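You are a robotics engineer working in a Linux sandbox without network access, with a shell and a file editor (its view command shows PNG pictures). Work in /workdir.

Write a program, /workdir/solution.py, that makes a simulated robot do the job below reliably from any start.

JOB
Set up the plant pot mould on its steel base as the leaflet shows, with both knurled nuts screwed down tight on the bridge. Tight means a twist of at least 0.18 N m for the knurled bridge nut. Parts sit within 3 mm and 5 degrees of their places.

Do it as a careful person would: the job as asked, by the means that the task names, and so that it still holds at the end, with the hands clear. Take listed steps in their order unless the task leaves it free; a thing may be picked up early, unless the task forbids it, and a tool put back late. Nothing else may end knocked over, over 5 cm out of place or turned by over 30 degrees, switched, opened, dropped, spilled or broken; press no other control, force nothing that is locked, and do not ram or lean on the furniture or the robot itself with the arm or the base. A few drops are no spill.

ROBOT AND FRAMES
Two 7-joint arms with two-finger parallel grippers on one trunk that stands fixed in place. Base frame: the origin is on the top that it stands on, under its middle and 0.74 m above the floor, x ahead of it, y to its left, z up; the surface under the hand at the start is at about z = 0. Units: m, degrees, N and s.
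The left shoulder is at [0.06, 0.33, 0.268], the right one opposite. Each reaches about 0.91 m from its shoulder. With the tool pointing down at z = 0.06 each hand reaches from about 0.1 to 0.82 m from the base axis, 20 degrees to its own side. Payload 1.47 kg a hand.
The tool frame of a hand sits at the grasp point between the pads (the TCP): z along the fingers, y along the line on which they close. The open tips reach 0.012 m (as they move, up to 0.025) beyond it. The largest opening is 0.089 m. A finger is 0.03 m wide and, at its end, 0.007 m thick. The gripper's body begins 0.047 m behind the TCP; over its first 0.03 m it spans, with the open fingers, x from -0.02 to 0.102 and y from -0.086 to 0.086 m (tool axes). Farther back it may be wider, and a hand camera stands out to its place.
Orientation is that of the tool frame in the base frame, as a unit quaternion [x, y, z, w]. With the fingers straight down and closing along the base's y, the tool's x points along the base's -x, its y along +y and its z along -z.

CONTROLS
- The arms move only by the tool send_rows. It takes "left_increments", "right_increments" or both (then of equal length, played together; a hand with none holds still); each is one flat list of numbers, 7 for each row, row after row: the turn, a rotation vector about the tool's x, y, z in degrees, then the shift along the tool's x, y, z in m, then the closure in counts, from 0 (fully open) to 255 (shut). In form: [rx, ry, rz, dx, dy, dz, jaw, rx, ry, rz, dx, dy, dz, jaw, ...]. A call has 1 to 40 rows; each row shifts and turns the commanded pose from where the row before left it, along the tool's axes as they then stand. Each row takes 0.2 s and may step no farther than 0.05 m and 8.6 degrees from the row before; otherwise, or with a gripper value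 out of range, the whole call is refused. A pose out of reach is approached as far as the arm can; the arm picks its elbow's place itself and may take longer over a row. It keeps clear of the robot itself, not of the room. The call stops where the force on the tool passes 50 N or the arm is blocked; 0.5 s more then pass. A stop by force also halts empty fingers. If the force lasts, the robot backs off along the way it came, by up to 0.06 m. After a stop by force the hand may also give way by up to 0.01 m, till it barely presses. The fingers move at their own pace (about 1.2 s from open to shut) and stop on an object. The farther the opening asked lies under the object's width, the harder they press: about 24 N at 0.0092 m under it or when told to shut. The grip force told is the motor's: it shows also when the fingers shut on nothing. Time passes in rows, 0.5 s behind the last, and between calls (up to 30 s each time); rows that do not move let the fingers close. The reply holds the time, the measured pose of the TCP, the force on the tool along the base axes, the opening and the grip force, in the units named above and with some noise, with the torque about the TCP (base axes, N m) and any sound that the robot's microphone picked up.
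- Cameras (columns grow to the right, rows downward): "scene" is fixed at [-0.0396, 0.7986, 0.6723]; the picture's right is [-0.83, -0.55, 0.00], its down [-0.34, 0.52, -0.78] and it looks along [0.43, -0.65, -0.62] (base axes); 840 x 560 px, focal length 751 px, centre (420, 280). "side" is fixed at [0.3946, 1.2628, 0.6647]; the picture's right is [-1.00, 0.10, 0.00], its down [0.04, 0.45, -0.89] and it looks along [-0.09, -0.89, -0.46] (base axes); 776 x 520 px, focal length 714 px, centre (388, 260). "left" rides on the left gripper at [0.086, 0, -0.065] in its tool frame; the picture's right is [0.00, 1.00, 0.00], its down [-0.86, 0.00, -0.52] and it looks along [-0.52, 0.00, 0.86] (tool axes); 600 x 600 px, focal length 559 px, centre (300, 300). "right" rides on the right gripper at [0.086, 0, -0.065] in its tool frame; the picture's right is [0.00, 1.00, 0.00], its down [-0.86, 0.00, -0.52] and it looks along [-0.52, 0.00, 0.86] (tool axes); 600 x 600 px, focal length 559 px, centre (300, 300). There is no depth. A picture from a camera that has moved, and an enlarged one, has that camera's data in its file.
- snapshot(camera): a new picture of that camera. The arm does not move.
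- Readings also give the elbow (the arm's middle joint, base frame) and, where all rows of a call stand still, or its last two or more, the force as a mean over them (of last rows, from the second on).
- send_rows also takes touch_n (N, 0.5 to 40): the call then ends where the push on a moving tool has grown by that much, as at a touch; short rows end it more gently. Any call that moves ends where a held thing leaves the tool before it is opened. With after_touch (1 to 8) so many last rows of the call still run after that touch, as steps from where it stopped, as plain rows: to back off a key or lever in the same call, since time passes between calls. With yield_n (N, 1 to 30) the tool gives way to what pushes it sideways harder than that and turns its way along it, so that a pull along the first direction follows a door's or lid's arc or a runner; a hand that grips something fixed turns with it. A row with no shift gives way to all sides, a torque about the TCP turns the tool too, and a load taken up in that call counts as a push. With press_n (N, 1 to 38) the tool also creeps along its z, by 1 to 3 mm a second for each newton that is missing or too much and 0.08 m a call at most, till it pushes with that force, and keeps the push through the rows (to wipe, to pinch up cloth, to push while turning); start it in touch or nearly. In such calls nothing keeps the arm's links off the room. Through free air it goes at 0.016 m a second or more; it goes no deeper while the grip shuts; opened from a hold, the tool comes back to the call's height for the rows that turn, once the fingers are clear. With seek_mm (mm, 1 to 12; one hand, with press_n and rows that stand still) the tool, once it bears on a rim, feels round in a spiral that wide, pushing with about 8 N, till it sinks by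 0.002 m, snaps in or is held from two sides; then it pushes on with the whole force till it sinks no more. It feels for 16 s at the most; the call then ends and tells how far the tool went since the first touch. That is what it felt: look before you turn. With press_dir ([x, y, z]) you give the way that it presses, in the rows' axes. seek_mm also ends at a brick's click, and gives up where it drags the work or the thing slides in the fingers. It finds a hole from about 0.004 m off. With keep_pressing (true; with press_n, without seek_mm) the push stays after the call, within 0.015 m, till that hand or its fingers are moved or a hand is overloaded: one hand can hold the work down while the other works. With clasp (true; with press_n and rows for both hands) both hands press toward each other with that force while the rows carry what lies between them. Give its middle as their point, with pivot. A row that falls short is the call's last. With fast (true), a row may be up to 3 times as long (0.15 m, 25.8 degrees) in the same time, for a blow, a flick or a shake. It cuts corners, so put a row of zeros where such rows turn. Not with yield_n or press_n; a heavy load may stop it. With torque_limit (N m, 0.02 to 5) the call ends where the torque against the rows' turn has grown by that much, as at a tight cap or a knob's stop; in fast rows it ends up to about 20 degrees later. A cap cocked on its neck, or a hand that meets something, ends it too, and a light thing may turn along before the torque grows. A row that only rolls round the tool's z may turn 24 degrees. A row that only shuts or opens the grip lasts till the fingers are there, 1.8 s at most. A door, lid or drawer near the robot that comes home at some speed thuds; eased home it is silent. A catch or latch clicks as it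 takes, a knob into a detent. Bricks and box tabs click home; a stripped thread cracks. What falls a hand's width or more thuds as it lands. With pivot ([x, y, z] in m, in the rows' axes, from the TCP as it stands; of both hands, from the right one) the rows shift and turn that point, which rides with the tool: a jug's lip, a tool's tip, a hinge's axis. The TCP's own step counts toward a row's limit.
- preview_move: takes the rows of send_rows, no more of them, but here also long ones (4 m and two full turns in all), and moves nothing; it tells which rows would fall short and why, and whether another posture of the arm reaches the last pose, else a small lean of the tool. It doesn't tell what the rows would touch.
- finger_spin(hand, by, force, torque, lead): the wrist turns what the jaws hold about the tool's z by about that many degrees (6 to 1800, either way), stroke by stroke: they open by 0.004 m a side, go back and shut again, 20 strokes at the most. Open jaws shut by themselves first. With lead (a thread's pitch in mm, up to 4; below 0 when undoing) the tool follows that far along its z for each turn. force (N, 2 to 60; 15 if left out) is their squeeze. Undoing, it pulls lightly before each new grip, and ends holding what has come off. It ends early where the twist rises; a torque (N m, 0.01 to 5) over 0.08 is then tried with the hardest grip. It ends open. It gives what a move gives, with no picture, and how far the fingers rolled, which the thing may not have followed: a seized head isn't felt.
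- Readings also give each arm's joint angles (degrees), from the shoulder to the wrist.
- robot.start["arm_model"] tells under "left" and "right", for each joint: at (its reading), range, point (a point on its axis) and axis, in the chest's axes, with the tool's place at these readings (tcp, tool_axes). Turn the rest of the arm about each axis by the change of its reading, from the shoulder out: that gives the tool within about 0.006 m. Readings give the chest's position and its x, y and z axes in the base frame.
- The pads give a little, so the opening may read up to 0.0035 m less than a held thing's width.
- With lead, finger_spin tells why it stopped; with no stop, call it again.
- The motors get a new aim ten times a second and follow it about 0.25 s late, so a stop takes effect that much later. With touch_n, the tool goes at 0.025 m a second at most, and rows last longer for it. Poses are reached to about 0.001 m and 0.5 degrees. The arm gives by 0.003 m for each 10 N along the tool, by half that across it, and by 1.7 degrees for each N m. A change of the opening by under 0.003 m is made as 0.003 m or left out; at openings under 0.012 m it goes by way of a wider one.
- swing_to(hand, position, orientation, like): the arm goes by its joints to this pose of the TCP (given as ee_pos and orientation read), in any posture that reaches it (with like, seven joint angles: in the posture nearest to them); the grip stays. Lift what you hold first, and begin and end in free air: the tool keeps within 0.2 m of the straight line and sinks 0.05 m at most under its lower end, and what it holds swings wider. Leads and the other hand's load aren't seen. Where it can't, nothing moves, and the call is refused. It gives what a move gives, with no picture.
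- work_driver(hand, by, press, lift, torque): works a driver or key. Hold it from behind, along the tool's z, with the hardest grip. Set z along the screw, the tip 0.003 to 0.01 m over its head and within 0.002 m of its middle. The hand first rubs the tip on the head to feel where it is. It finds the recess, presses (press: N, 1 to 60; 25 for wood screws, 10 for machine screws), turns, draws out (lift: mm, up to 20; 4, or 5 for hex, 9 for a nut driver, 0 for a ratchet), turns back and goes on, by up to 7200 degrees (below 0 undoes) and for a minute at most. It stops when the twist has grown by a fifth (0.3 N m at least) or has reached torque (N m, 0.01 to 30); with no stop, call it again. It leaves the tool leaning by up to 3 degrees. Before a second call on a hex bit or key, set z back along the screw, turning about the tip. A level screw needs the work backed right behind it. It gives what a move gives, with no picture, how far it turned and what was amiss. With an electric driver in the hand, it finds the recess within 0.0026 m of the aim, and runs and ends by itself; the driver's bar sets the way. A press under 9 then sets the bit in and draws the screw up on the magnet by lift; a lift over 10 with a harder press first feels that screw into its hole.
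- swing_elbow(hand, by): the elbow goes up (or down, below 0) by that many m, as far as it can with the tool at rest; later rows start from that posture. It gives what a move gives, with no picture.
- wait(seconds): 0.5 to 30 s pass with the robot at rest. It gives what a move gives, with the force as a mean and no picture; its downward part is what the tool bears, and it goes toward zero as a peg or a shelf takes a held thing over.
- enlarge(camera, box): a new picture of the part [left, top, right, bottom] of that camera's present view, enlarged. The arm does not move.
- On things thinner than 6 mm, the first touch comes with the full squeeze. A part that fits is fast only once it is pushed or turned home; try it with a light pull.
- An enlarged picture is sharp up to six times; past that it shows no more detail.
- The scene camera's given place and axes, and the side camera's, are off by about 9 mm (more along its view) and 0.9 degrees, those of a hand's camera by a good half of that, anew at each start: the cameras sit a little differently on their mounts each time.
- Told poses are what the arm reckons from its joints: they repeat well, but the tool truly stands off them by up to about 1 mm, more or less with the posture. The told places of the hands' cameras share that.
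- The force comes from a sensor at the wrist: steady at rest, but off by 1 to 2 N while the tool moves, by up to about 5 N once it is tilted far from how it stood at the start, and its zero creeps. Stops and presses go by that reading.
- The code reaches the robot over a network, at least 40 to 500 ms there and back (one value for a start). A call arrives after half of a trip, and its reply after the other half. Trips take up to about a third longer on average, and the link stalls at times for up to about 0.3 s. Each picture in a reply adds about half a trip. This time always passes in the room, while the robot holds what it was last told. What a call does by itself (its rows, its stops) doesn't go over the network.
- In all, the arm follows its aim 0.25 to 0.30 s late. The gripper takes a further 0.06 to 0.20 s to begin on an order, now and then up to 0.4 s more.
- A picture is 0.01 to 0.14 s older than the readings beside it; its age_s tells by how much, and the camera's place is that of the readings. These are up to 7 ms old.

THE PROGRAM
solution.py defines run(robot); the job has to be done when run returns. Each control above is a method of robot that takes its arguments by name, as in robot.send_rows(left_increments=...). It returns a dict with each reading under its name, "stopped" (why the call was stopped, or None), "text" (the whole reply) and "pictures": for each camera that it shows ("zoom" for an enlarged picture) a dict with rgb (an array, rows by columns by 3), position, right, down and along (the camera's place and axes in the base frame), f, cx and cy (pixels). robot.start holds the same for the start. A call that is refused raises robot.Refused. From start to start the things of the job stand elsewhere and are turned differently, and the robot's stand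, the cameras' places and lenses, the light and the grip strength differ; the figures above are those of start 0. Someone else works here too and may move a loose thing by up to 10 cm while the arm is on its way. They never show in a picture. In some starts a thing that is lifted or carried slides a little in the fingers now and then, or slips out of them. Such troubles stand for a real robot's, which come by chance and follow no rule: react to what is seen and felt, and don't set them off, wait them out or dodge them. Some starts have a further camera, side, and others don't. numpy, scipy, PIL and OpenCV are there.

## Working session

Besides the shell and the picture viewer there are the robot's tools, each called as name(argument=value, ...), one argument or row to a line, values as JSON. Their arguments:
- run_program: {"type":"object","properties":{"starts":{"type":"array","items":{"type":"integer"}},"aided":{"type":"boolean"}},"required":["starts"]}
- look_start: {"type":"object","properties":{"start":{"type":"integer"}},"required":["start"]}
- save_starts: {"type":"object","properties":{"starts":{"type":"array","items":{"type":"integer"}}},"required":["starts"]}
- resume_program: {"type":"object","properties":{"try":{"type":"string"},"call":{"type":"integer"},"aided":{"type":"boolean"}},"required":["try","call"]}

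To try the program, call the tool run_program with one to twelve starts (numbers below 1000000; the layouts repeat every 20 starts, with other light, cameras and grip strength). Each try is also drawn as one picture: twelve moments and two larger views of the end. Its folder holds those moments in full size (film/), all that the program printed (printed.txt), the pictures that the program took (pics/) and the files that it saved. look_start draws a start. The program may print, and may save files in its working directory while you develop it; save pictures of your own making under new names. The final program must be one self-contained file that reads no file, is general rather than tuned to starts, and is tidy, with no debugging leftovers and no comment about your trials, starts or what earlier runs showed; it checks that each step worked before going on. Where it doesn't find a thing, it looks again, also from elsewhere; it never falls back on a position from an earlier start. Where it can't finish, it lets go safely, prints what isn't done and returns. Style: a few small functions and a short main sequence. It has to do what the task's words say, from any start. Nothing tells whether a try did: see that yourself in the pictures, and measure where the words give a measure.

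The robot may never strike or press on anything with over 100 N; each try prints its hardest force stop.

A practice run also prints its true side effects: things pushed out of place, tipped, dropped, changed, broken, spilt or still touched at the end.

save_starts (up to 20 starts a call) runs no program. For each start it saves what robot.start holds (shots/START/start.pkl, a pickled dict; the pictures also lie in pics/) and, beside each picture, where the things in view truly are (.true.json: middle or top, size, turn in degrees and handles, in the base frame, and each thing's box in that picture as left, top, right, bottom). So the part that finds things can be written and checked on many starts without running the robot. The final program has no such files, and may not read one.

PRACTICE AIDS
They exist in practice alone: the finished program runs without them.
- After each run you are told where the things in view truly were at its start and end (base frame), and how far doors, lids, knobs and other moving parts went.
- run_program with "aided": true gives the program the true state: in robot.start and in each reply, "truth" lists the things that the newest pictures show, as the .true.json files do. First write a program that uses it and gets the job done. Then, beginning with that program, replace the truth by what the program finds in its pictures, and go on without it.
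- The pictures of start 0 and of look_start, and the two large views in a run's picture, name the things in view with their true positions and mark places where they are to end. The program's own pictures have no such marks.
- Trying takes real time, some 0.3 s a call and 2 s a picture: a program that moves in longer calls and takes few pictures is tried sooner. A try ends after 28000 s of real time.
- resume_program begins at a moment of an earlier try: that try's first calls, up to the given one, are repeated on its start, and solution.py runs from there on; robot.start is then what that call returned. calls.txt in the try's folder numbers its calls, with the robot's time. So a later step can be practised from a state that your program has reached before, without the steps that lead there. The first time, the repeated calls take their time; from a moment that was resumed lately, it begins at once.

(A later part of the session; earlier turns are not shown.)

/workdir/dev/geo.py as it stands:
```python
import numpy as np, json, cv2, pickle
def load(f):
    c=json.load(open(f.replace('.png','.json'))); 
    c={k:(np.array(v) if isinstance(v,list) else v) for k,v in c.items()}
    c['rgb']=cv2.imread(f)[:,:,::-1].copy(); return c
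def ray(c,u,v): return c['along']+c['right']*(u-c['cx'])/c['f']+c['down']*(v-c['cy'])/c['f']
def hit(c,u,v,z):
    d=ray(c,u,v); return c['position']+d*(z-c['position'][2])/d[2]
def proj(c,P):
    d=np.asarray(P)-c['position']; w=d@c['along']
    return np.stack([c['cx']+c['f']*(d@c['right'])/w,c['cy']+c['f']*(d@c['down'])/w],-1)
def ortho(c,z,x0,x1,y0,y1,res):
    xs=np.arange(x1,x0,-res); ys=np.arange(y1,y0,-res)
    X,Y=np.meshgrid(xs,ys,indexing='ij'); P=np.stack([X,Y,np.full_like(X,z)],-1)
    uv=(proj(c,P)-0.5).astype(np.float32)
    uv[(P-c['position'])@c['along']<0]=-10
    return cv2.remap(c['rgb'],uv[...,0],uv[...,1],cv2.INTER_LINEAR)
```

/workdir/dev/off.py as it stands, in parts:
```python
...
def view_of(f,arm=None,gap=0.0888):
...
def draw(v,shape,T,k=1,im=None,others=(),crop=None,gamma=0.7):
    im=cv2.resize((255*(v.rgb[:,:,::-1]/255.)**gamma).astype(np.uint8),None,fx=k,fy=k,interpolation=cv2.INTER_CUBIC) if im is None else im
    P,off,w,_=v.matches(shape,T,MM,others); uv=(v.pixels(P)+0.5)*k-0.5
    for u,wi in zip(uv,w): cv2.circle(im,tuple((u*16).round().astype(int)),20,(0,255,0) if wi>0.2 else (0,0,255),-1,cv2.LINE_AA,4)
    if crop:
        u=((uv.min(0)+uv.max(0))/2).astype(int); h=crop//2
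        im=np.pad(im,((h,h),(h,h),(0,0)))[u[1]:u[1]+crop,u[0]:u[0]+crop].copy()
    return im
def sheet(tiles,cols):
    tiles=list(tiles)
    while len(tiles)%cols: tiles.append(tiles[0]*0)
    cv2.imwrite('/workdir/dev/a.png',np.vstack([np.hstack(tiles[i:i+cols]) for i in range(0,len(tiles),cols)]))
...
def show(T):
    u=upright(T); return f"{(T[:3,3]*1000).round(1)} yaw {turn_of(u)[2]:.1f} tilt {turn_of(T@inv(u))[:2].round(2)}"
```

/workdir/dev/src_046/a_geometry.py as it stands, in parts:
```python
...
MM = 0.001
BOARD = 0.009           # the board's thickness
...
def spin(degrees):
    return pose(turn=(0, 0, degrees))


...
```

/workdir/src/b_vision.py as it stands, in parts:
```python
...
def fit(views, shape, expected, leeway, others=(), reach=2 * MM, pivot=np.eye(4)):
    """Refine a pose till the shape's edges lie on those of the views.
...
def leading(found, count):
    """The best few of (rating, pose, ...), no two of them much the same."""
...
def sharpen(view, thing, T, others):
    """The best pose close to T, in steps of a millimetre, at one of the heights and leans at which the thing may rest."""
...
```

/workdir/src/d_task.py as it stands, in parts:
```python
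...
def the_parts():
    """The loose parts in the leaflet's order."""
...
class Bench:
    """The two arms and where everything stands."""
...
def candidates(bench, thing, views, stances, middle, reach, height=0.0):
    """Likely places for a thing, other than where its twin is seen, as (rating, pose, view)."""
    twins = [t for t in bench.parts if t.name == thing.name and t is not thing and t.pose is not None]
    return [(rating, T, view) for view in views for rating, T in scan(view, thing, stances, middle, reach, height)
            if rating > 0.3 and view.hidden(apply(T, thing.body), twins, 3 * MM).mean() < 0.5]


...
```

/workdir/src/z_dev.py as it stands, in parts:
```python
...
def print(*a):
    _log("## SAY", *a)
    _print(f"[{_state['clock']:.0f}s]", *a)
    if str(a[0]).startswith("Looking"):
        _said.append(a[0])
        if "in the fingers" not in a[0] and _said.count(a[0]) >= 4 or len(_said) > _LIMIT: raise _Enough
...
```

View /workdir/dev/a.png

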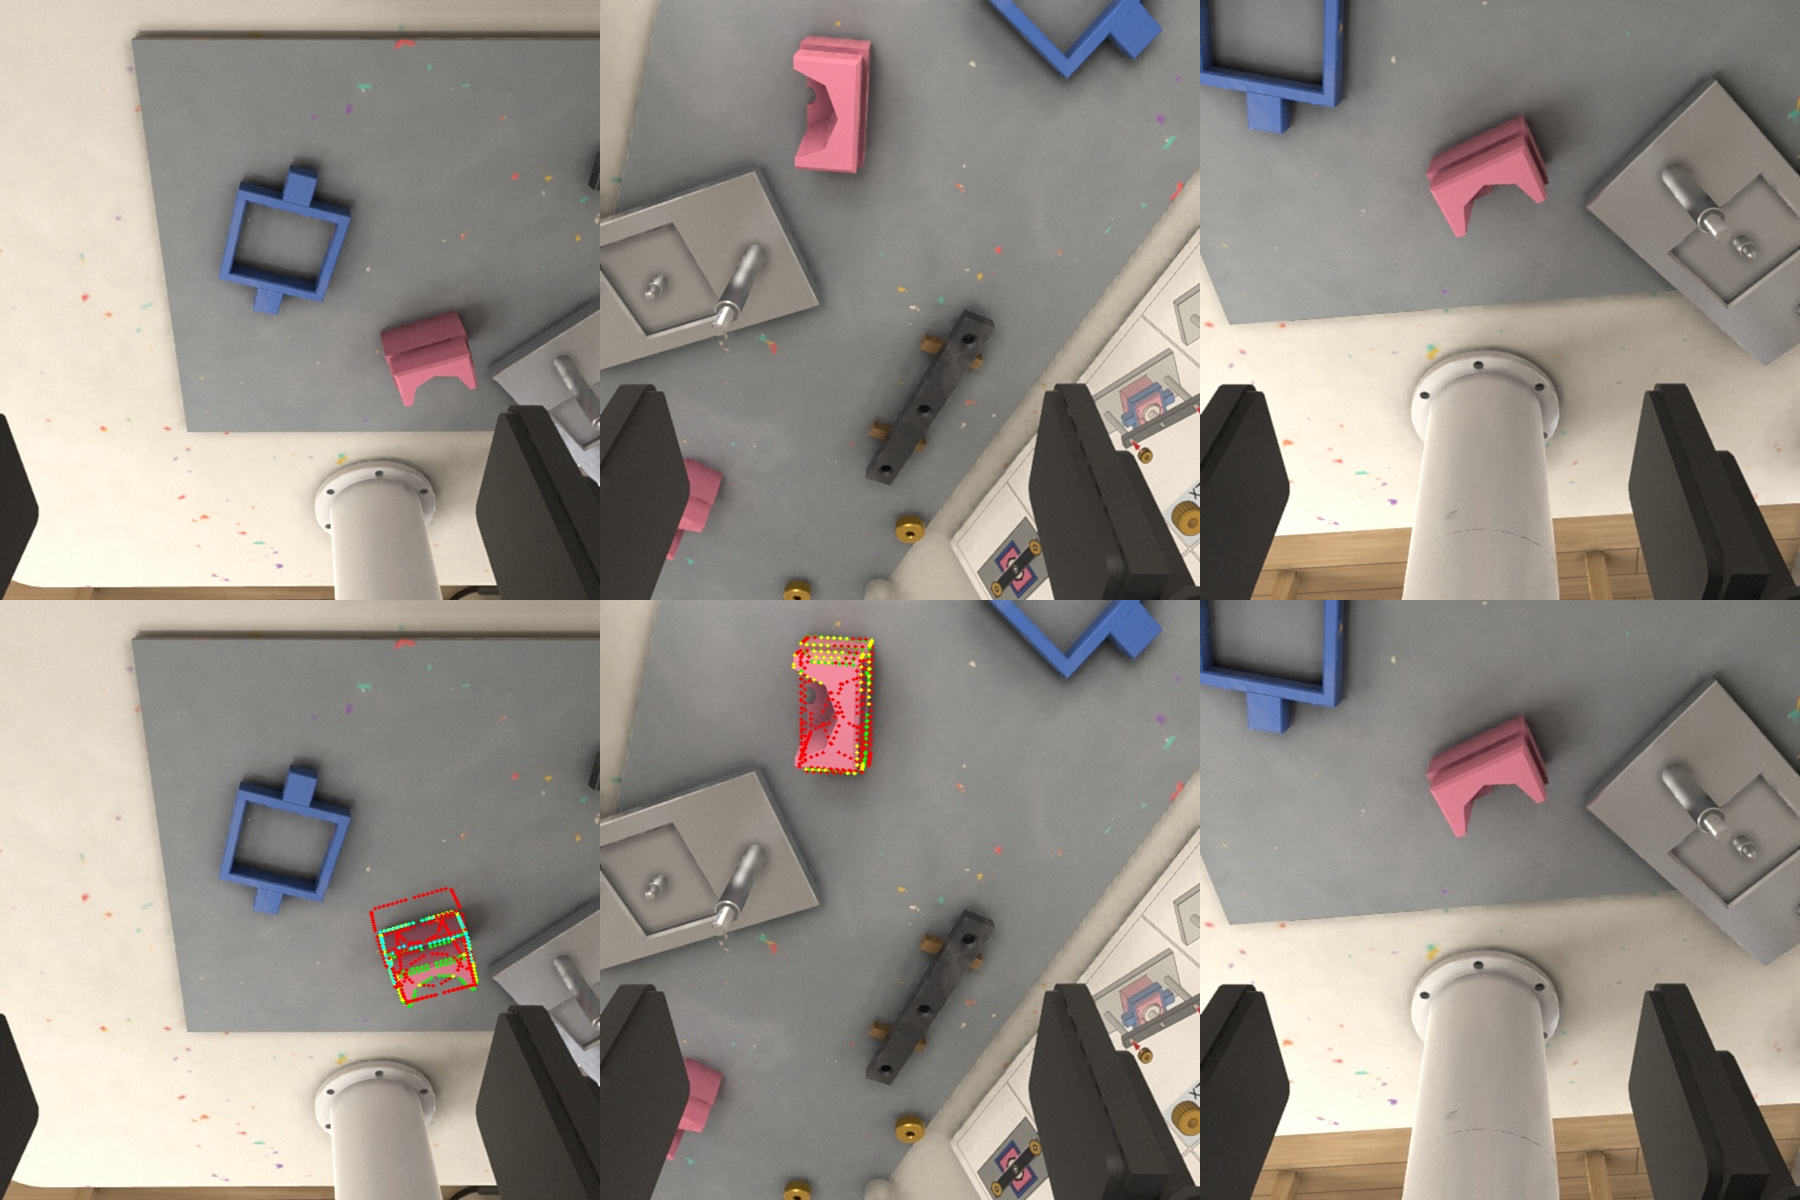

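```bash
cd /workdir/dev; cat > t42.py <<'EOF'
from off import *
st=pickle.load(open('/workdir/shots/0/start.pkl','rb'))
class R: start=st
b=Bench(R)
tiles=[]
for n in (1,2,3):
    v=view_of(f'/workdir/runs/049_start46/v00{n}.pkl')
    part = the_parts()[0]
    part.levels = [BOARD + z * MM for z in (0, -5, 5, -10, 10, -15, 15)]
    part.leeway = [15, 15, 15, 1, 1, 5]
    mid=np.array((0.33,v.tool[1,3])) if n==1 else v.tool[:2,3]
    found=candidates(b,part,[v],[spin(y) for y in part.yaws],mid,0.24 if n==1 else 0.05)
    print('view',n,len(found))
    for r,T,_ in leading(found,6):
        S=sharpen(v,part,T,[])
        U,sh=fit([v],part.shape,S,part.leeway,[])
        U2,sh2=fit([v],part.shape,U,part.leeway,[],reach=4*MM)
        U3,sh3=fit([v],part.shape,T,part.leeway,[],reach=5*MM)
        print(f'{r:.2f}',show(T),'| S',show(S),'|',f'{sh:.2f}',show(U),'|',f'{sh2:.2f}',show(U2),'|',f'{sh3:.2f}',show(U3))
        if n==2: tiles+= [draw(v,part.shape,X,3,crop=500) for X in (T,S,U3)]
sheet(tiles,3)
EOF
python3 t42.py
```

```text
view 1 23
0.83 [271.  311.2   9. ] yaw -70.0 tilt [0. 0.] | S [269.  311.2   9. ] yaw -70.0 tilt [0. 0.] | 0.70 [268.  310.8   7.2] yaw -70.3 tilt [ 0.07 -0.18] | 0.72 [267.8 310.8   6.9] yaw -70.4 tilt [ 0.15 -0.24] | 0.70 [268.  310.8   7.3] yaw -70.3 tilt [ 0.07 -0.18]
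0.49 [302.  321.2   9. ] yaw 100.0 tilt [0. 0.] | S [303.  323.2   9. ] yaw 107.5 tilt [0. 0.] | 0.28 [301.2 322.7   7.3] yaw 109.4 tilt [ 0.08 -0.27] | 0.26 [301.3 322.7   7.3] yaw 109.5 tilt [ 0.15 -0.48] | 0.14 [302.4 322.9  11.1] yaw 105.5 tilt [ 0.33 -0.05]
0.45 [271.  316.2   9. ] yaw -160.0 tilt [0. 0.] | S [271.  314.2   9. ] yaw -155.0 tilt [0. 0.] | 0.17 [269.9 314.7   6.7] yaw -158.7 tilt [-0.16 -0.19] | 0.18 [269.4 315.    5.6] yaw -159.8 tilt [-0.05 -0.32] | 0.22 [270.5 316.8   7.2] yaw -161.8 tilt [ 0.34 -0.06]
0.43 [282.  311.2   9. ] yaw -60.0 tilt [0. 0.] | S [276.  311.2   9. ] yaw -62.5 tilt [0. 0.] | 0.12 [279.6 313.5  15.4] yaw -65.2 tilt [ 0.06 -0.04] | 0.19 [277.6 313.1  15.3] yaw -66.1 tilt [ 0.05 -0.11] | 0.11 [283.4 313.7  10.4] yaw -62.4 tilt [-0.13 -0.09]
0.37 [287.  321.2   9. ] yaw -80.0 tilt [0. 0.] | S [290.  320.2   9. ] yaw -72.5 tilt [0. 0.] | 0.28 [295.  321.8  15.8] yaw -71.4 tilt [ 0.27 -0.17] | 0.33 [295.8 322.2  16.4] yaw -71.2 tilt [ 0.54 -0.37] | 0.23 [285.6 318.6   5.5] yaw -76.3 tilt [-0.13 -0.09]
0.37 [297.  316.2   9. ] yaw 20.0 tilt [0. 0.] | S [294.  317.2   9. ] yaw 15.0 tilt [0. 0.] | 0.23 [293.7 316.4   8.5] yaw 14.7 tilt [ 0.2  -0.04] | 0.17 [294.2 316.3   8.6] yaw 15.6 tilt [ 0.21 -0.13] | 0.20 [295.  316.5   6.8] yaw 20.8 tilt [-0.18 -0.17]
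view 2 8
0.59 [283.6 312.    9. ] yaw 110.0 tilt [0. 0.] | S [284.6 313.    9. ] yaw 110.0 tilt [0. 0.] | 0.36 [284.3 312.9   8.7] yaw 109.7 tilt [0.14 0.46] | 0.43 [284.2 313.    8.2] yaw 109.9 tilt [0.01 1.09] | 0.40 [284.3 313.5  14.4] yaw 109.6 tilt [-0.06  0.49]
0.37 [258.6 297.    9. ] yaw -60.0 tilt [0. 0.] | S [252.6 300.    9. ] yaw -67.5 tilt [0. 0.] | 0.24 [252.1 301.4  13.9] yaw -67.9 tilt [0.08 0.13] | 0.71 [250.3 301.2  12.1] yaw -70.3 tilt [0.12 0.35] | 0.12 [258.3 297.    7.5] yaw -60.1 tilt [ 0.01 -0.36]
0.31 [293.6 307.    9. ] yaw 80.0 tilt [0. 0.] | S [291.6 307.    9. ] yaw 87.5 tilt [0. 0.] | 0.12 [291.6 306.1   3.9] yaw 88.3 tilt [0.12 0.1 ] | 0.16 [291.5 305.6   2.6] yaw 88.4 tilt [0.12 0.09] | 0.13 [293.2 307.7  11.8] yaw 79.5 tilt [0.06 0.12]
0.30 [258.6 302.    9. ] yaw -90.0 tilt [0. 0.] | S [255.6 306.    9. ] yaw -82.5 tilt [0. 0.] | 0.17 [255.3 306.4  10.8] yaw -82.7 tilt [-0.12 -0.07] | 0.19 [255.  306.3  12.4] yaw -82.0 tilt [-0.21  0.01] | 0.10 [257.6 301.6   5.3] yaw -91.0 tilt [0.   0.35]
view 3 15
0.80 [269.  306.9   9. ] yaw -70.0 tilt [0. 0.] | S [268.  308.9   9. ] yaw -70.0 tilt [0. 0.] | 0.71 [268.8 309.1   8.9] yaw -70.3 tilt [ 0.07 -0.3 ] | 0.71 [268.8 309.1   8.9] yaw -70.3 tilt [ 0.07 -0.34] | 0.71 [268.8 309.1   8.9] yaw -70.3 tilt [ 0.07 -0.3 ]
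0.49 [304.  321.9   9. ] yaw 110.0 tilt [0. 0.] | S [302.  320.9   9. ] yaw 110.0 tilt [0. 0.] | 0.25 [302.6 321.1   9.7] yaw 109.7 tilt [ 0.03 -0.15] | 0.24 [302.7 321.1   9.9] yaw 109.6 tilt [ 0.09 -0.3 ] | 0.22 [302.6 321.    8.4] yaw 109.2 tilt [-0.28  0.36]
0.38 [274.  321.9   9. ] yaw -100.0 tilt [0. 0.] | S [270.4 323.7  -6. ] yaw -102.5 tilt [0. 0.] | 0.10 [269.2 323.8  -9.2] yaw -101.5 tilt [0.14 0.07] | 0.11 [268.7 323.9 -10.5] yaw -101.4 tilt [0.27 0.16] | 0.15 [271.8 323.1   2.4] yaw -99.1 tilt [0.11 0.13]
0.36 [274.  316.9   9. ] yaw -160.0 tilt [0. 0.] | S [271.  313.9   9. ] yaw -160.0 tilt [0. 0.] | 0.25 [271.7 314.2  10.8] yaw -160.6 tilt [ 0.02 -0.14] | 0.26 [271.7 314.2  10.6] yaw -160.6 tilt [ 0.02 -0.19] | 0.18 [275.9 315.8  16.1] yaw -161.9 tilt [ 0.  -0.1]
0.33 [319.  311.9   9. ] yaw 80.0 tilt [0. 0.] | S [322.  315.9   9. ] yaw 87.5 tilt [0. 0.] | 0.12 [322.2 316.3   9.5] yaw 87.2 tilt [0.02 0.06] | 0.12 [322.1 316.3   9.3] yaw 87.1 tilt [0.05 0.11] | 0.07 [320.9 310.7  14.4] yaw 78.0 tilt [-0.05 -0.09]
0.31 [284.  316.9   9. ] yaw -170.0 tilt [0. 0.] | S [279.  316.9   9. ] yaw -162.5 tilt [0. 0.] | 0.24 [277.9 316.7   7.4] yaw -160.2 tilt [-0.04  0.08] | 0.24 [277.6 316.6   6.8] yaw -160.1 tilt [-0.07  0.12] | 0.16 [282.4 316.8   7.2] yaw -168.9 tilt [ 0.24 -0.11]
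```

View /workdir/dev/a.png

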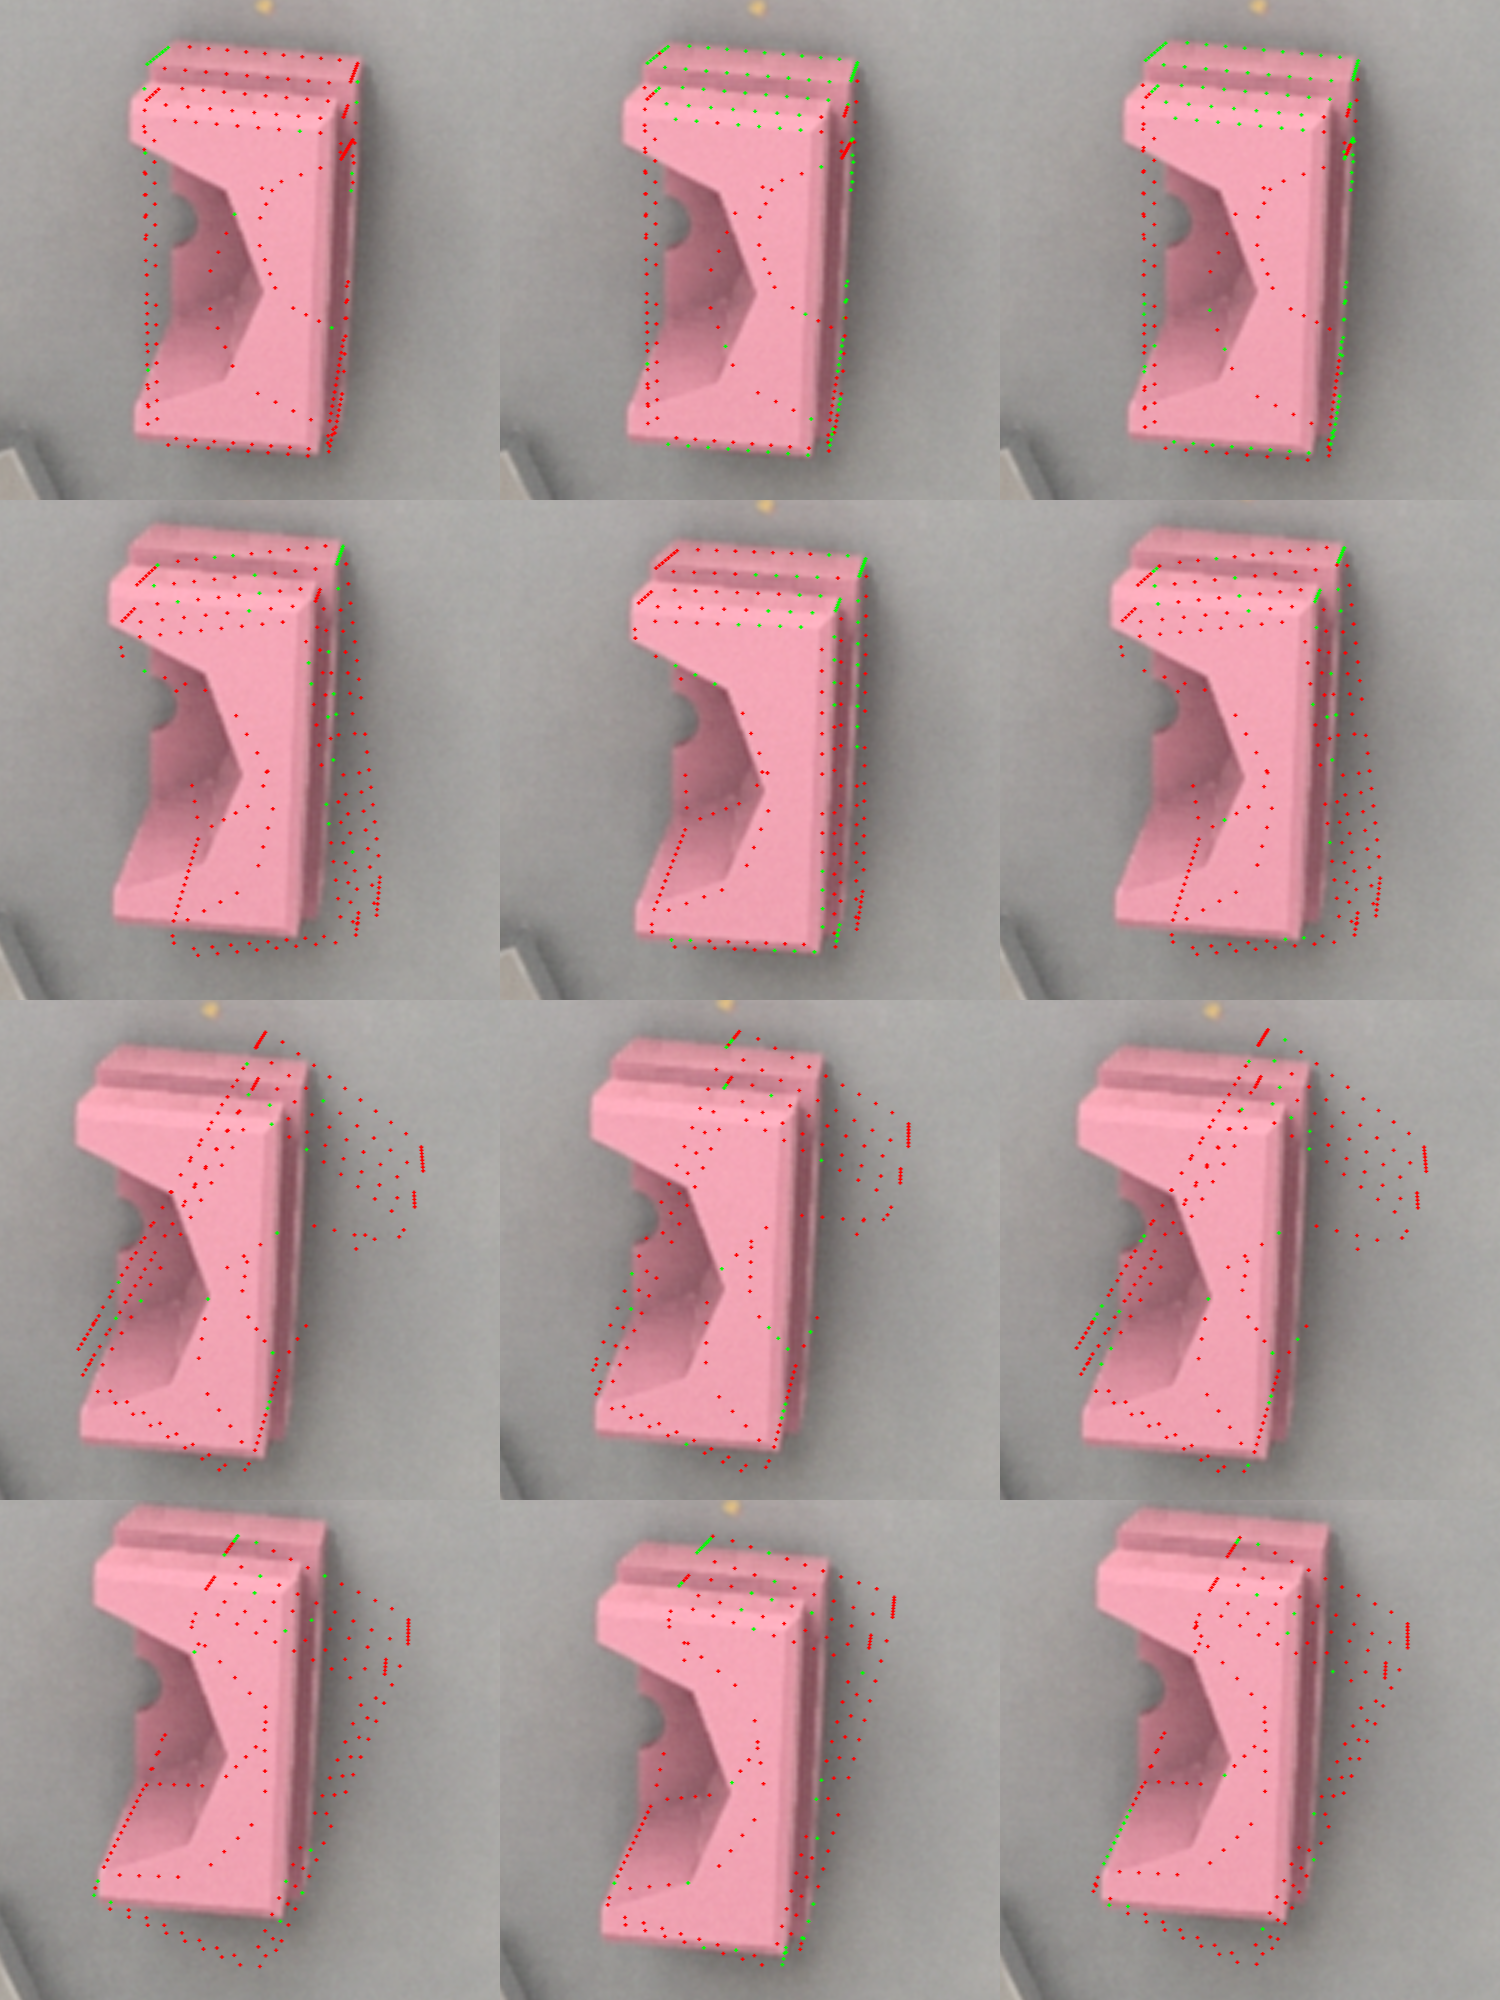

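```bash
cd /workdir/runs/049_start54; grep -v "  fit v\|settle" log.txt | awk -F'[[s]' '$2>=895 && $2<=1200' | cut -c1-420
```

```text
[896s 1030r]   right at [124.9 130.3 148.9] yaw -107.7 tilt [-0.4 -1. ] F [ 0.5 -1.1 -0.6] gap 27.6 J [68, 5, 15, 125, -3, 50, 12] 
[896s 1031r] view 83 right tool [124.9 130.3 148.9] yaw -107.7 tilt [-0.4 -1. ] gap 27.6 rss 322
[896s 1031r] #  hold v83 nut [ 0.1 -0.1  0.2  0.7  1.3  0. ] in tool [ 0.8  0.   0.2  0.  -1.4  0. ]
[897s 1033r]   right at [124.7 130.1 146.8] yaw -108.2 tilt [ 0.96 -1.71] F [ 0.4 -1.  -0.6] gap 27.6 J [68, 4, 15, 126, -4, 48, 13] 
[899s 1037r]   right at [124.9 129.3 140. ] yaw -108.4 tilt [ 0.79 -1.69] F [ 0.5 -0.8  0. ] gap 27.1 J [68, 5, 15, 127, -4, 47, 14] ["stopped in row 5 (right hand): the force on the tool changed by as much as was asked; the commanded pose now lies on the row's line, as far along as the tool got"]
[902s 1045r]   right at [124.9 130.2 139.7] yaw 162.2 tilt [-1.11 -2.61] F [ 1.  -6.5  4.8] gap 27.1 J [71, 6, 12, 125, -5, 50, 104] 
[903s 1048r]   right at [124.9 130.2 139.7] yaw 162.2 tilt [-1.11 -2.61] F [ 1.2 -4.3  1. ] gap 27.1 J [71, 6, 12, 125, -5, 50, 104] ["stopped in row 3 (right hand): the force on the tool changed by as much as was asked; the commanded pose now lies on the row's line, as far along as the tool got"]
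[903s 1048r] #  seat error nut [-0.2  0.8  5.3  0.1  0.2 -0.1]
[903s 1048r] ## in nut True (0, 0) [-0.2  0.8  5.3  0.1  0.2 -0.1]
[904s 1049r]   right at [124.4 131.  139.5] yaw 162.2 tilt [-1.11 -2.61] F [ 0.4 -1.1 -0.1] gap 41.5 J [71, 6, 12, 125, -5, 50, 104] 
[906s 1052r]   right at [123.2 131.7 179.7] yaw 162.2 tilt [-1.11 -2.61] F [ 0.3 -0.9 -0.6] gap 41.5 J [71, 3, 13, 122, -4, 56, 104] 
[908s 1053r]   right at [122.8 131.8 269.5] yaw 162.2 tilt [-1.11 -2.61] F [ 0.5 -0.9 -0.1] gap 41.5 J [70, -2, 13, 112, -2, 71, 102] 
[911s 1054r]   right at [125.5 130.1 269.9] yaw -98.3 tilt [-0.58 -1.26] F [ 0.5 -1.   0. ] gap 41.5 J [69, -2, 14, 112, -1, 70, 1] 
[912s 1055r]   right at [125.4 130.1 270. ] yaw -98.3 tilt [-0.58 -1.26] F [ 0.5 -0.9 -0.1] gap 41.5 J [69, -2, 14, 112, -1, 70, 1] 
[912s 1055r]   right at [125.4 130.1 270. ] yaw -98.3 tilt [-0.58 -1.26] F [ 0.6 -0.9 -0.2] gap 41.5 J [69, -2, 14, 112, -1, 70, 1] 
[912s 1056r] view 84 right tool [125.4 130.1 270. ] yaw -98.3 tilt [-0.58 -1.26] gap 41.5 rss 322
[918s 1059r]   right at [125.1 129.9 161.5] yaw -98.3 tilt [-0.95 -0.82] F [ 0.5 -1.1  0. ] gap 41.5 J [68, 4, 15, 124, -2, 53, 2] 
[919s 1060r]   right at [125.1 130.1 161.9] yaw -98.3 tilt [-0.88 -0.91] F [ 0.6 -1.   0. ] gap 41.5 J [68, 4, 15, 124, -2, 53, 2] 
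[919s 1060r] view 85 right tool [125.1 130.1 161.9] yaw -98.3 tilt [-0.88 -0.91] gap 41.5 rss 322
[921s 1062r]   right at [125.  131.  141.3] yaw -97.7 tilt [-0.16 -1.21] F [ 0.6 -1.1 -0.1] gap 41.5 J [68, 6, 15, 126, -4, 49, 3] 
[983s 1138r]   right at [124.9 130.1 138.1] yaw 111.6 tilt [-0.45 -1.08] F [ 0.9 -0.8 -0.1] gap 42.4 J [60, 6, 22, 126, -5, 49, 154] ['fingers rolled: 690.0', 'strokes: 8']
[1044s 1228r]   right at [124.9 130.1 135. ] yaw 111.1 tilt [ 0.08 -1.3 ] F [ 0.9 -0.5 -0.1] gap 41.5 J [56, 6, 27, 126, -6, 48, 156] ['fingers rolled: 540.0', 'strokes: 7']
[1104s 1328r]   right at [125.2 129.8 132.4] yaw 110.6 tilt [-0.17 -0.86] F [ 0.8 -0.4 -0.1] gap 41.5 J [55, 7, 28, 126, -6, 48, 156] ['fingers rolled: 540.0', 'strokes: 7']
[1104s 1328r] ## SAY Looking again: the nut doesn't come tight.
[1106s 1330r]   right at [125.6 129.2 271. ] yaw 110.6 tilt [-0.08 -0.92] F [ 0.8 -0.3 -0.1] gap 41.5 J [53, -3, 28, 113, 0, 70, 151] 
[1110s 1333r]   right at [ 429.8 -330.1  330. ] yaw 179.9 tilt [-0.11 -0.23] F [ 0.9 -0.3 -0.4] gap 41.5 J [0, -21, 0, 121, 0, 80, 0] 
[1112s 1335r]   left at [470.1 418.9 329.8] yaw -180.0 tilt [0.34 0.  ] F [0.2 0.2 0.8] gap 37.6 J [-12, -12, 0, 113, 0, 79, -12] 
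[1114s 1336r]   left at [470.  419.8 329.9] yaw -180.0 tilt [0.34 0.  ] F [0.2 0.2 0.8] gap 88.3 J [-13, -12, 0, 113, 0, 79, -12] 
[1115s 1337r]   left at [470.  419.7 329.9] yaw -180.0 tilt [0.34 0.  ] F [0.1 0.4 0.9] gap 88.3 J [-13, -12, 0, 113, 0, 79, -12] 
[1115s 1338r] view 86 left tool [470.  419.7 329.9] yaw -180.0 tilt [0.34 0.  ] gap 88.3 rss 322
[1117s 1339r]   left at [470.1 178.4 330.6] yaw -180.0 tilt [0.34 0.11] F [0.6 0.1 0.8] gap 88.3 J [19, -8, 1, 109, 0, 79, 20] 
[1118s 1340r]   left at [470.1 180.1 329.8] yaw -179.9 tilt [0.11 0.23] F [0.3 0.3 0.8] gap 88.3 J [19, -8, 1, 109, 0, 79, 20] 
[1118s 1340r] view 87 left tool [470.1 180.1 329.8] yaw -179.9 tilt [0.11 0.23] gap 88.3 rss 322
[1121s 1343r]   left at [364.5 541.7 330. ] yaw -145.0 tilt [-0.07  0.22] F [0.1 0.3 1. ] gap 88.3 J [-34, -21, -1, 121, 0, 80, 0] 
[1122s 1345r]   right at [ 469.9 -148.4  330.5] yaw 180.0 tilt [-0.34 -0.23] F [ 0.7 -0.6 -0.5] gap 41.5 J [23, -6, 1, 107, 0, 79, 24] 
[1124s 1346r]   right at [ 469.7 -149.8  329.5] yaw 179.9 tilt [-0.11  0.  ] F [ 0.9 -0.3 -0.2] gap 88.3 J [22, -6, 1, 107, 0, 79, 24] 
[1125s 1346r]   right at [ 469.7 -149.8  329.5] yaw 179.9 tilt [-0.11  0.  ] F [ 0.9 -0.4 -0.2] gap 88.3 J [22, -6, 1, 107, 0, 79, 24] 
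[1125s 1347r] view 88 right tool [ 469.7 -149.8  329.5] yaw 179.9 tilt [-0.11  0.  ] gap 88.3 rss 322
[1127s 1349r]   right at [470.2  58.8 329.6] yaw 179.9 tilt [-0.11  0.  ] F [ 0.9 -0.5 -0.3] gap 88.3 J [42, 18, 1, 77, 0, 85, 44] 
[1128s 1349r]   right at [470.1  58.8 329.7] yaw 179.9 tilt [-0.11  0.  ] F [ 1.  -0.3 -0.2] gap 88.3 J [42, 18, 1, 77, 0, 85, 44] 
[1128s 1350r] view 89 right tool [470.1  58.8 329.7] yaw 179.9 tilt [-0.11  0.  ] gap 88.3 rss 322
[1128s 1372r] #  find base [197.4 106.5   8.7] yaw 162.3 tilt [-0.05 -0.35]
[1128s 1372r] #  find nut [128.2 130.8 108.2] yaw 162.3 tilt [-0.05 -0.45]
[1128s 1372r] #  seat error nut [-2.3 -2.2 -0.  -0.   0.1 -0. ]
[1128s 1372r] #  seat error nut [-2.3 -2.2 -0.  -0.   0.1 -0. ]
[1128s 1372r] #  seat error nut [-2.3 -2.2 -0.  -0.   0.1 -0. ]
[1152s 1386r]   right at [ 430.7 -329.   330.1] yaw 179.9 tilt [-0.11  0.  ] F [ 0.7 -0.6  0. ] gap 88.3 J [0, -21, 0, 121, 0, 80, 0] 
[1155s 1389r]   left at [128.2 129.9 269.8] yaw 108.6 tilt [-0.08 -0.51] F [0.3 0.1 0.7] gap 88.3 J [70, -56, 1, 152, 0, 84, -1] 
[1158s 1390r]   left at [128.2 130.7 269.8] yaw 108.7 tilt [ 0.01 -0.57] F [0.4 0.1 0.9] gap 42.4 J [70, -56, 1, 152, 1, 84, -1] 
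[1159s 1391r]   left at [128.2 130.7 269.8] yaw 108.7 tilt [ 0.01 -0.57] F [0.  0.3 0.7] gap 42.4 J [70, -56, 1, 152, 1, 84, -1] 
[1159s 1391r] view 90 left tool [128.2 130.7 269.8] yaw 108.7 tilt [ 0.01 -0.57] gap 42.4 rss 322
[1164s 1395r]   left at [125.3 129.4 158.2] yaw 108.7 tilt [ 0.01 -0.57] F [0.  0.1 0.7] gap 42.4 J [70, -55, 3, 170, 2, 65, -1] 
[1165s 1396r]   left at [125.3 129.5 158.4] yaw 108.7 tilt [ 0.01 -0.57] F [0.1 0.1 0.8] gap 42.4 J [70, -55, 3, 170, 2, 65, -1] 
[1165s 1397r] view 91 left tool [125.3 129.5 158.4] yaw 108.7 tilt [ 0.01 -0.57] gap 42.4 rss 322
[1167s 1398r]   left at [125.6 128.6 134.1] yaw 109.2 tilt [-0.23 -0.12] F [0.  0.  0.8] gap 42.4 J [69, -52, 3, 173, 3, 59, -1] 
[1183s 1426r]   left at [125.3 130.3 133.7] yaw 127.9 tilt [ 0.31 -0.15] F [0.  0.2 0.8] gap 41.5 J [64, -52, 9, 173, 8, 60, 14] ['fingers rolled: 36.0', 'strokes: 2', 'stopped: the twist at the wrist rose to the torque asked for']
[1184s 1427r]   left at [125.4 130.5 174. ] yaw 127.9 tilt [ 0.21 -0.1 ] F [0.  0.3 0.6] gap 41.5 J [64, -56, 8, 167, 7, 69, 14] 
[1186s 1428r]   left at [125.3 130.5 173.8] yaw 127.9 tilt [ 0.31 -0.15] F [0.1 0.2 0.8] gap 41.5 J [64, -56, 8, 167, 7, 69, 14] 
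[1186s 1428r] view 92 left tool [125.3 130.5 173.8] yaw 127.9 tilt [ 0.31 -0.15] gap 41.5 rss 322
[1186s 1429r] #  seat error nut [-1.1  0.5  0.3  0.1 -0.   0.5]
[1188s 1431r]   left at [125.6 130.6 270.3] yaw 127.9 tilt [ 0.21 -0.1 ] F [0.  0.  0.5] gap 41.5 J [62, -57, 7, 152, 5, 85, 13] 
[1191s 1433r]   left at [363.2 543.3 329.8] yaw -144.8 tilt [-0.21  0.29] F [0.  0.  0.7] gap 41.5 J [-34, -21, -1, 121, 0, 80, 0] 
[1191s 1433r] ## SAY The mould is set up.
```

```bash
cd /workdir/runs/049_start65; grep -v "  fit v\|settle" log.txt | awk -F'[[s]' '$2>=700 && $2<=760' | cut -c1-300
```

```text
[700s 776r]   right at [ 460.  -113.1   58.1] yaw -149.7 tilt [-0.2  0.3] F [-0.2  0.1 -0.3] gap 41.5 J [20, 14, 8, 131, -3, 36, 1] 
[701s 777r]   right at [ 460.  -113.1   58. ] yaw -149.7 tilt [-0.2  0.3] F [-0.2  0.  -0.4] gap 41.5 J [20, 14, 8, 131, -3, 36, 1] 
[701s 778r] view 61 right tool [ 460.  -113.1   58. ] yaw -149.7 tilt [-0.2  0.3] gap 41.5 rss 252
[703s 779r]   right at [ 460.3 -112.9   35.3] yaw -150.2 tilt [-0.19 -0.17] F [-0.5  0.2 -0.5] gap 41.5 J [21, 17, 8, 132, -5, 31, 2] 
[703s 779r] ## take nut right 0.028
[705s 781r]   right at [ 460.3 -112.8   35.5] yaw -150.2 tilt [-0.16 -0.28] F [-0.5  0.1 -0.4] gap 27.5 J [21, 17, 8, 132, -5, 31, 2] 
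[707s 785r]   left at [511.  327.8 329.4] yaw 179.9 tilt [-0.11  0.11] F [-0.5  0.3  0.9] gap 88.7 J [-2, -6, 2, 106, 0, 79, 0] 
[709s 788r]   right at [ 458.8 -113.   172.1] yaw -150.2 tilt [-0.16 -0.28] F [-0.1  0.5 -1.1] gap 27.5 J [20, 1, 9, 126, 0, 53, -1] 
[712s 790r]   right at [386.2  70.4 170.8] yaw -125.3 tilt [0.56 0.42] F [-0.2  0.3 -1.1] gap 27.5 J [32, 13, 20, 112, -4, 56, -1] 
[715s 793r]   right at [229.1 218.3 170.2] yaw -100.1 tilt [-0.35 -0.29] F [-0.4  0.2 -1.1] gap 27.5 J [49, 26, 29, 96, -14, 62, 2] 
[716s 795r]   right at [229.2 217.9 170.7] yaw -100.1 tilt [-0.35 -0.29] F [-0.5  0.2 -1.2] gap 27.5 J [49, 26, 29, 96, -14, 62, 2] 
[716s 796r] view 62 right tool [229.2 217.9 170.7] yaw -100.1 tilt [-0.35 -0.29] gap 27.5 rss 252
[716s 796r] #  hold v62 nut [-0.3 -0.2 -1.   0.4 -0.7  0. ] in tool [ 0.8 -0.1 -1.  -0.  -0.8  0. ]
[719s 799r]   right at [229.3 215.7 148.2] yaw -100.1 tilt [ 1.04 -0.17] F [-0.3  0.1 -1.5] gap 27.5 J [48, 26, 29, 100, -14, 57, 2] 
[720s 801r]   right at [229.6 215.9 148.7] yaw -100.1 tilt [ 1.04 -0.17] F [-0.2  0.  -1.2] gap 27.5 J [48, 26, 29, 100, -14, 57, 2] 
[720s 802r] view 63 right tool [229.6 215.9 148.7] yaw -100.1 tilt [ 1.04 -0.17] gap 27.5 rss 252
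[720s 802r] #  hold v63 nut [-0.2 -0.2 -1.   0.4 -0.7 -0. ] in tool [ 0.7 -0.1 -1.  -0.  -0.9 -0. ]
[722s 804r]   right at [230.5 215.3 147.3] yaw -100.2 tilt [ 1.04 -0.17] F [-0.3  0.2 -1.1] gap 27.5 J [48, 26, 29, 100, -14, 57, 2] 
[724s 808r]   right at [229.5 215.1 142. ] yaw -100.1 tilt [ 0.95 -0.25] F [-0.3  0.2 -0.9] gap 27.5 J [48, 26, 28, 101, -14, 56, 2] ["stopped in row 6 (right hand): the force on the tool changed by as much as was asked; the commanded pose now lies on the row's line, as far along as the tool got"]
[727s 816r]   right at [229.4 217.4 142.3] yaw 169.6 tilt [ 0.37 -0.95] F [ 0.5 -0.8  4. ] gap 27.2 J [62, 24, 14, 100, -8, 56, 89] 
[729s 819r]   right at [228.8 216.1 143.8] yaw 169.9 tilt [-0.05 -0.57] F [-0.3  0.1 -1.1] gap 27.2 J [61, 24, 14, 100, -8, 57, 88] 
[729s 819r] #  seat error nut [-0.2 -0.   8.3 -0.4  0.1  0.1]
[729s 819r] ## in nut False (0, 0) [-0.2 -0.   8.3 -0.4  0.1  0.1]
[730s 822r]   right at [228.7 216.6 167.5] yaw 169.9 tilt [-0.05 -0.57] F [-0.2  0.3 -1.5] gap 27.2 J [61, 23, 14, 98, -7, 60, 88] 
[732s 823r]   right at [228.  214.3 166.9] yaw -159.9 tilt [-0.07 -0.25] F [-0.3  0.1 -1.2] gap 27.2 J [57, 23, 19, 98, -9, 60, 58] 
[733s 825r]   right at [228.7 215.8 171.1] yaw -130.1 tilt [ 0.19 -0.42] F [-0.2  0.1 -1.1] gap 27.2 J [53, 24, 23, 98, -11, 61, 30] 
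[735s 827r]   right at [229.2 216.2 171.5] yaw -100.1 tilt [0.73 0.02] F [-0.2  0.2 -1. ] gap 27.2 J [49, 24, 28, 98, -13, 60, 1] 
[736s 829r]   right at [230.  215.3 172.1] yaw -70.4 tilt [1.05 0.1 ] F [-0.4  0.2 -1.3] gap 27.2 J [44, 25, 33, 98, -15, 60, -27] 
[738s 830r]   right at [229.8 215.4 172. ] yaw -69.9 tilt [1.12 0.2 ] F [-0.3  0.  -1.2] gap 27.2 J [44, 25, 33, 98, -15, 60, -28] 
[738s 831r] view 64 right tool [229.8 215.4 172. ] yaw -69.9 tilt [1.12 0.2 ] gap 27.2 rss 252
[738s 831r] #  hold v64 nut [-0.4 -0.2 -0.9  0.4 -0.6  0. ] in tool [ 0.8  0.  -0.9 -0.  -0.7  0. ]
[740s 835r]   right at [229.3 216.7 148.5] yaw -70.4 tilt [0.29 0.22] F [-0.2  0.3 -0.9] gap 27.2 J [45, 27, 32, 99, -16, 58, -26] 
[742s 836r]   right at [229.3 216.8 148.6] yaw -70.4 tilt [0.29 0.22] F [-0.1  0.3 -0.9] gap 27.2 J [45, 27, 32, 99, -16, 58, -26] 
[742s 837r] view 65 right tool [229.3 216.8 148.6] yaw -70.4 tilt [0.29 0.22] gap 27.2 rss 252
[742s 837r] #  hold v65 nut [-0.5 -0.2 -0.9  0.3 -0.6  0. ] in tool [ 0.8  0.  -0.9  0.  -0.7  0. ]
[744s 840r]   right at [229.3 216.5 147.5] yaw -69.9 tilt [0.29 0.22] F [-0.3  0.3 -1. ] gap 27.2 J [45, 27, 32, 99, -16, 58, -27] 
[745s 843r]   right at [229.9 216.  141.3] yaw -70.0 tilt [0.38 0.15] F [-0.2  0.  -0.3] gap 27.2 J [45, 28, 32, 100, -17, 58, -27] ["stopped in row 5 (right hand): the force on the tool changed by as much as was asked; the commanded pose now lies on the row's line, as far along as the tool got"]
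[748s 850r]   right at [228.6 216.8 140.8] yaw -160.0 tilt [-0.35 -0.64] F [-1.  -4.8  4.7] gap 27.2 J [59, 25, 17, 99, -9, 57, 59] 
[750s 854r]   right at [228.6 216.8 140.8] yaw -160.0 tilt [-0.35 -0.64] F [ 0.1 -0.8 -1.2] gap 27.2 J [59, 25, 17, 99, -9, 57, 59] ["stopped in row 5 (right hand): the force on the tool changed by as much as was asked; the commanded pose now lies on the row's line, as far along as the tool got"]
[750s 854r] #  seat error nut [-0.1 -0.3  6.1 -0.2 -0.   0.1]
[750s 854r] ## in nut True (0, 0) [-0.1 -0.3  6.1 -0.2 -0.   0.1]
[752s 857r]   right at [228.4 217.2 141.2] yaw -160.0 tilt [-0.24 -0.62] F [-0.5  0.  -0.3] gap 41.5 J [59, 25, 17, 99, -9, 57, 59] 
[754s 858r]   right at [228.  217.5 181.8] yaw -160.0 tilt [-0.24 -0.62] F [-0.3  0.2 -0.5] gap 41.5 J [58, 23, 18, 96, -8, 62, 58] 
[755s 860r]   right at [228.  216.6 269.6] yaw -159.9 tilt [-0.35 -0.64] F [-0.3 -0.1 -0.5] gap 41.5 J [58, 20, 18, 86, -7, 76, 57] 
[757s 862r]   right at [229.4 217.  270.2] yaw -107.2 tilt [-0.6  -0.16] F [ 0.1  0.5 -0.5] gap 41.5 J [71, 20, 2, 84, -1, 76, 1] 
[758s 863r]   right at [229.7 217.  270.2] yaw -107.4 tilt [-0.6  -0.15] F [-0.4  0.  -0.6] gap 41.5 J [71, 20, 2, 84, -1, 76, 1] 
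[760s 864r]   right at [229.7 217.  270.2] yaw -107.4 tilt [-0.6  -0.15] F [-0.3  0.  -0.6] gap 41.5 J [71, 20, 2, 84, -1, 76, 1] 
[760s 865r] view 66 right tool [229.7 217.  270.2] yaw -107.4 tilt [-0.6  -0.15] gap 41.5 rss 252
```

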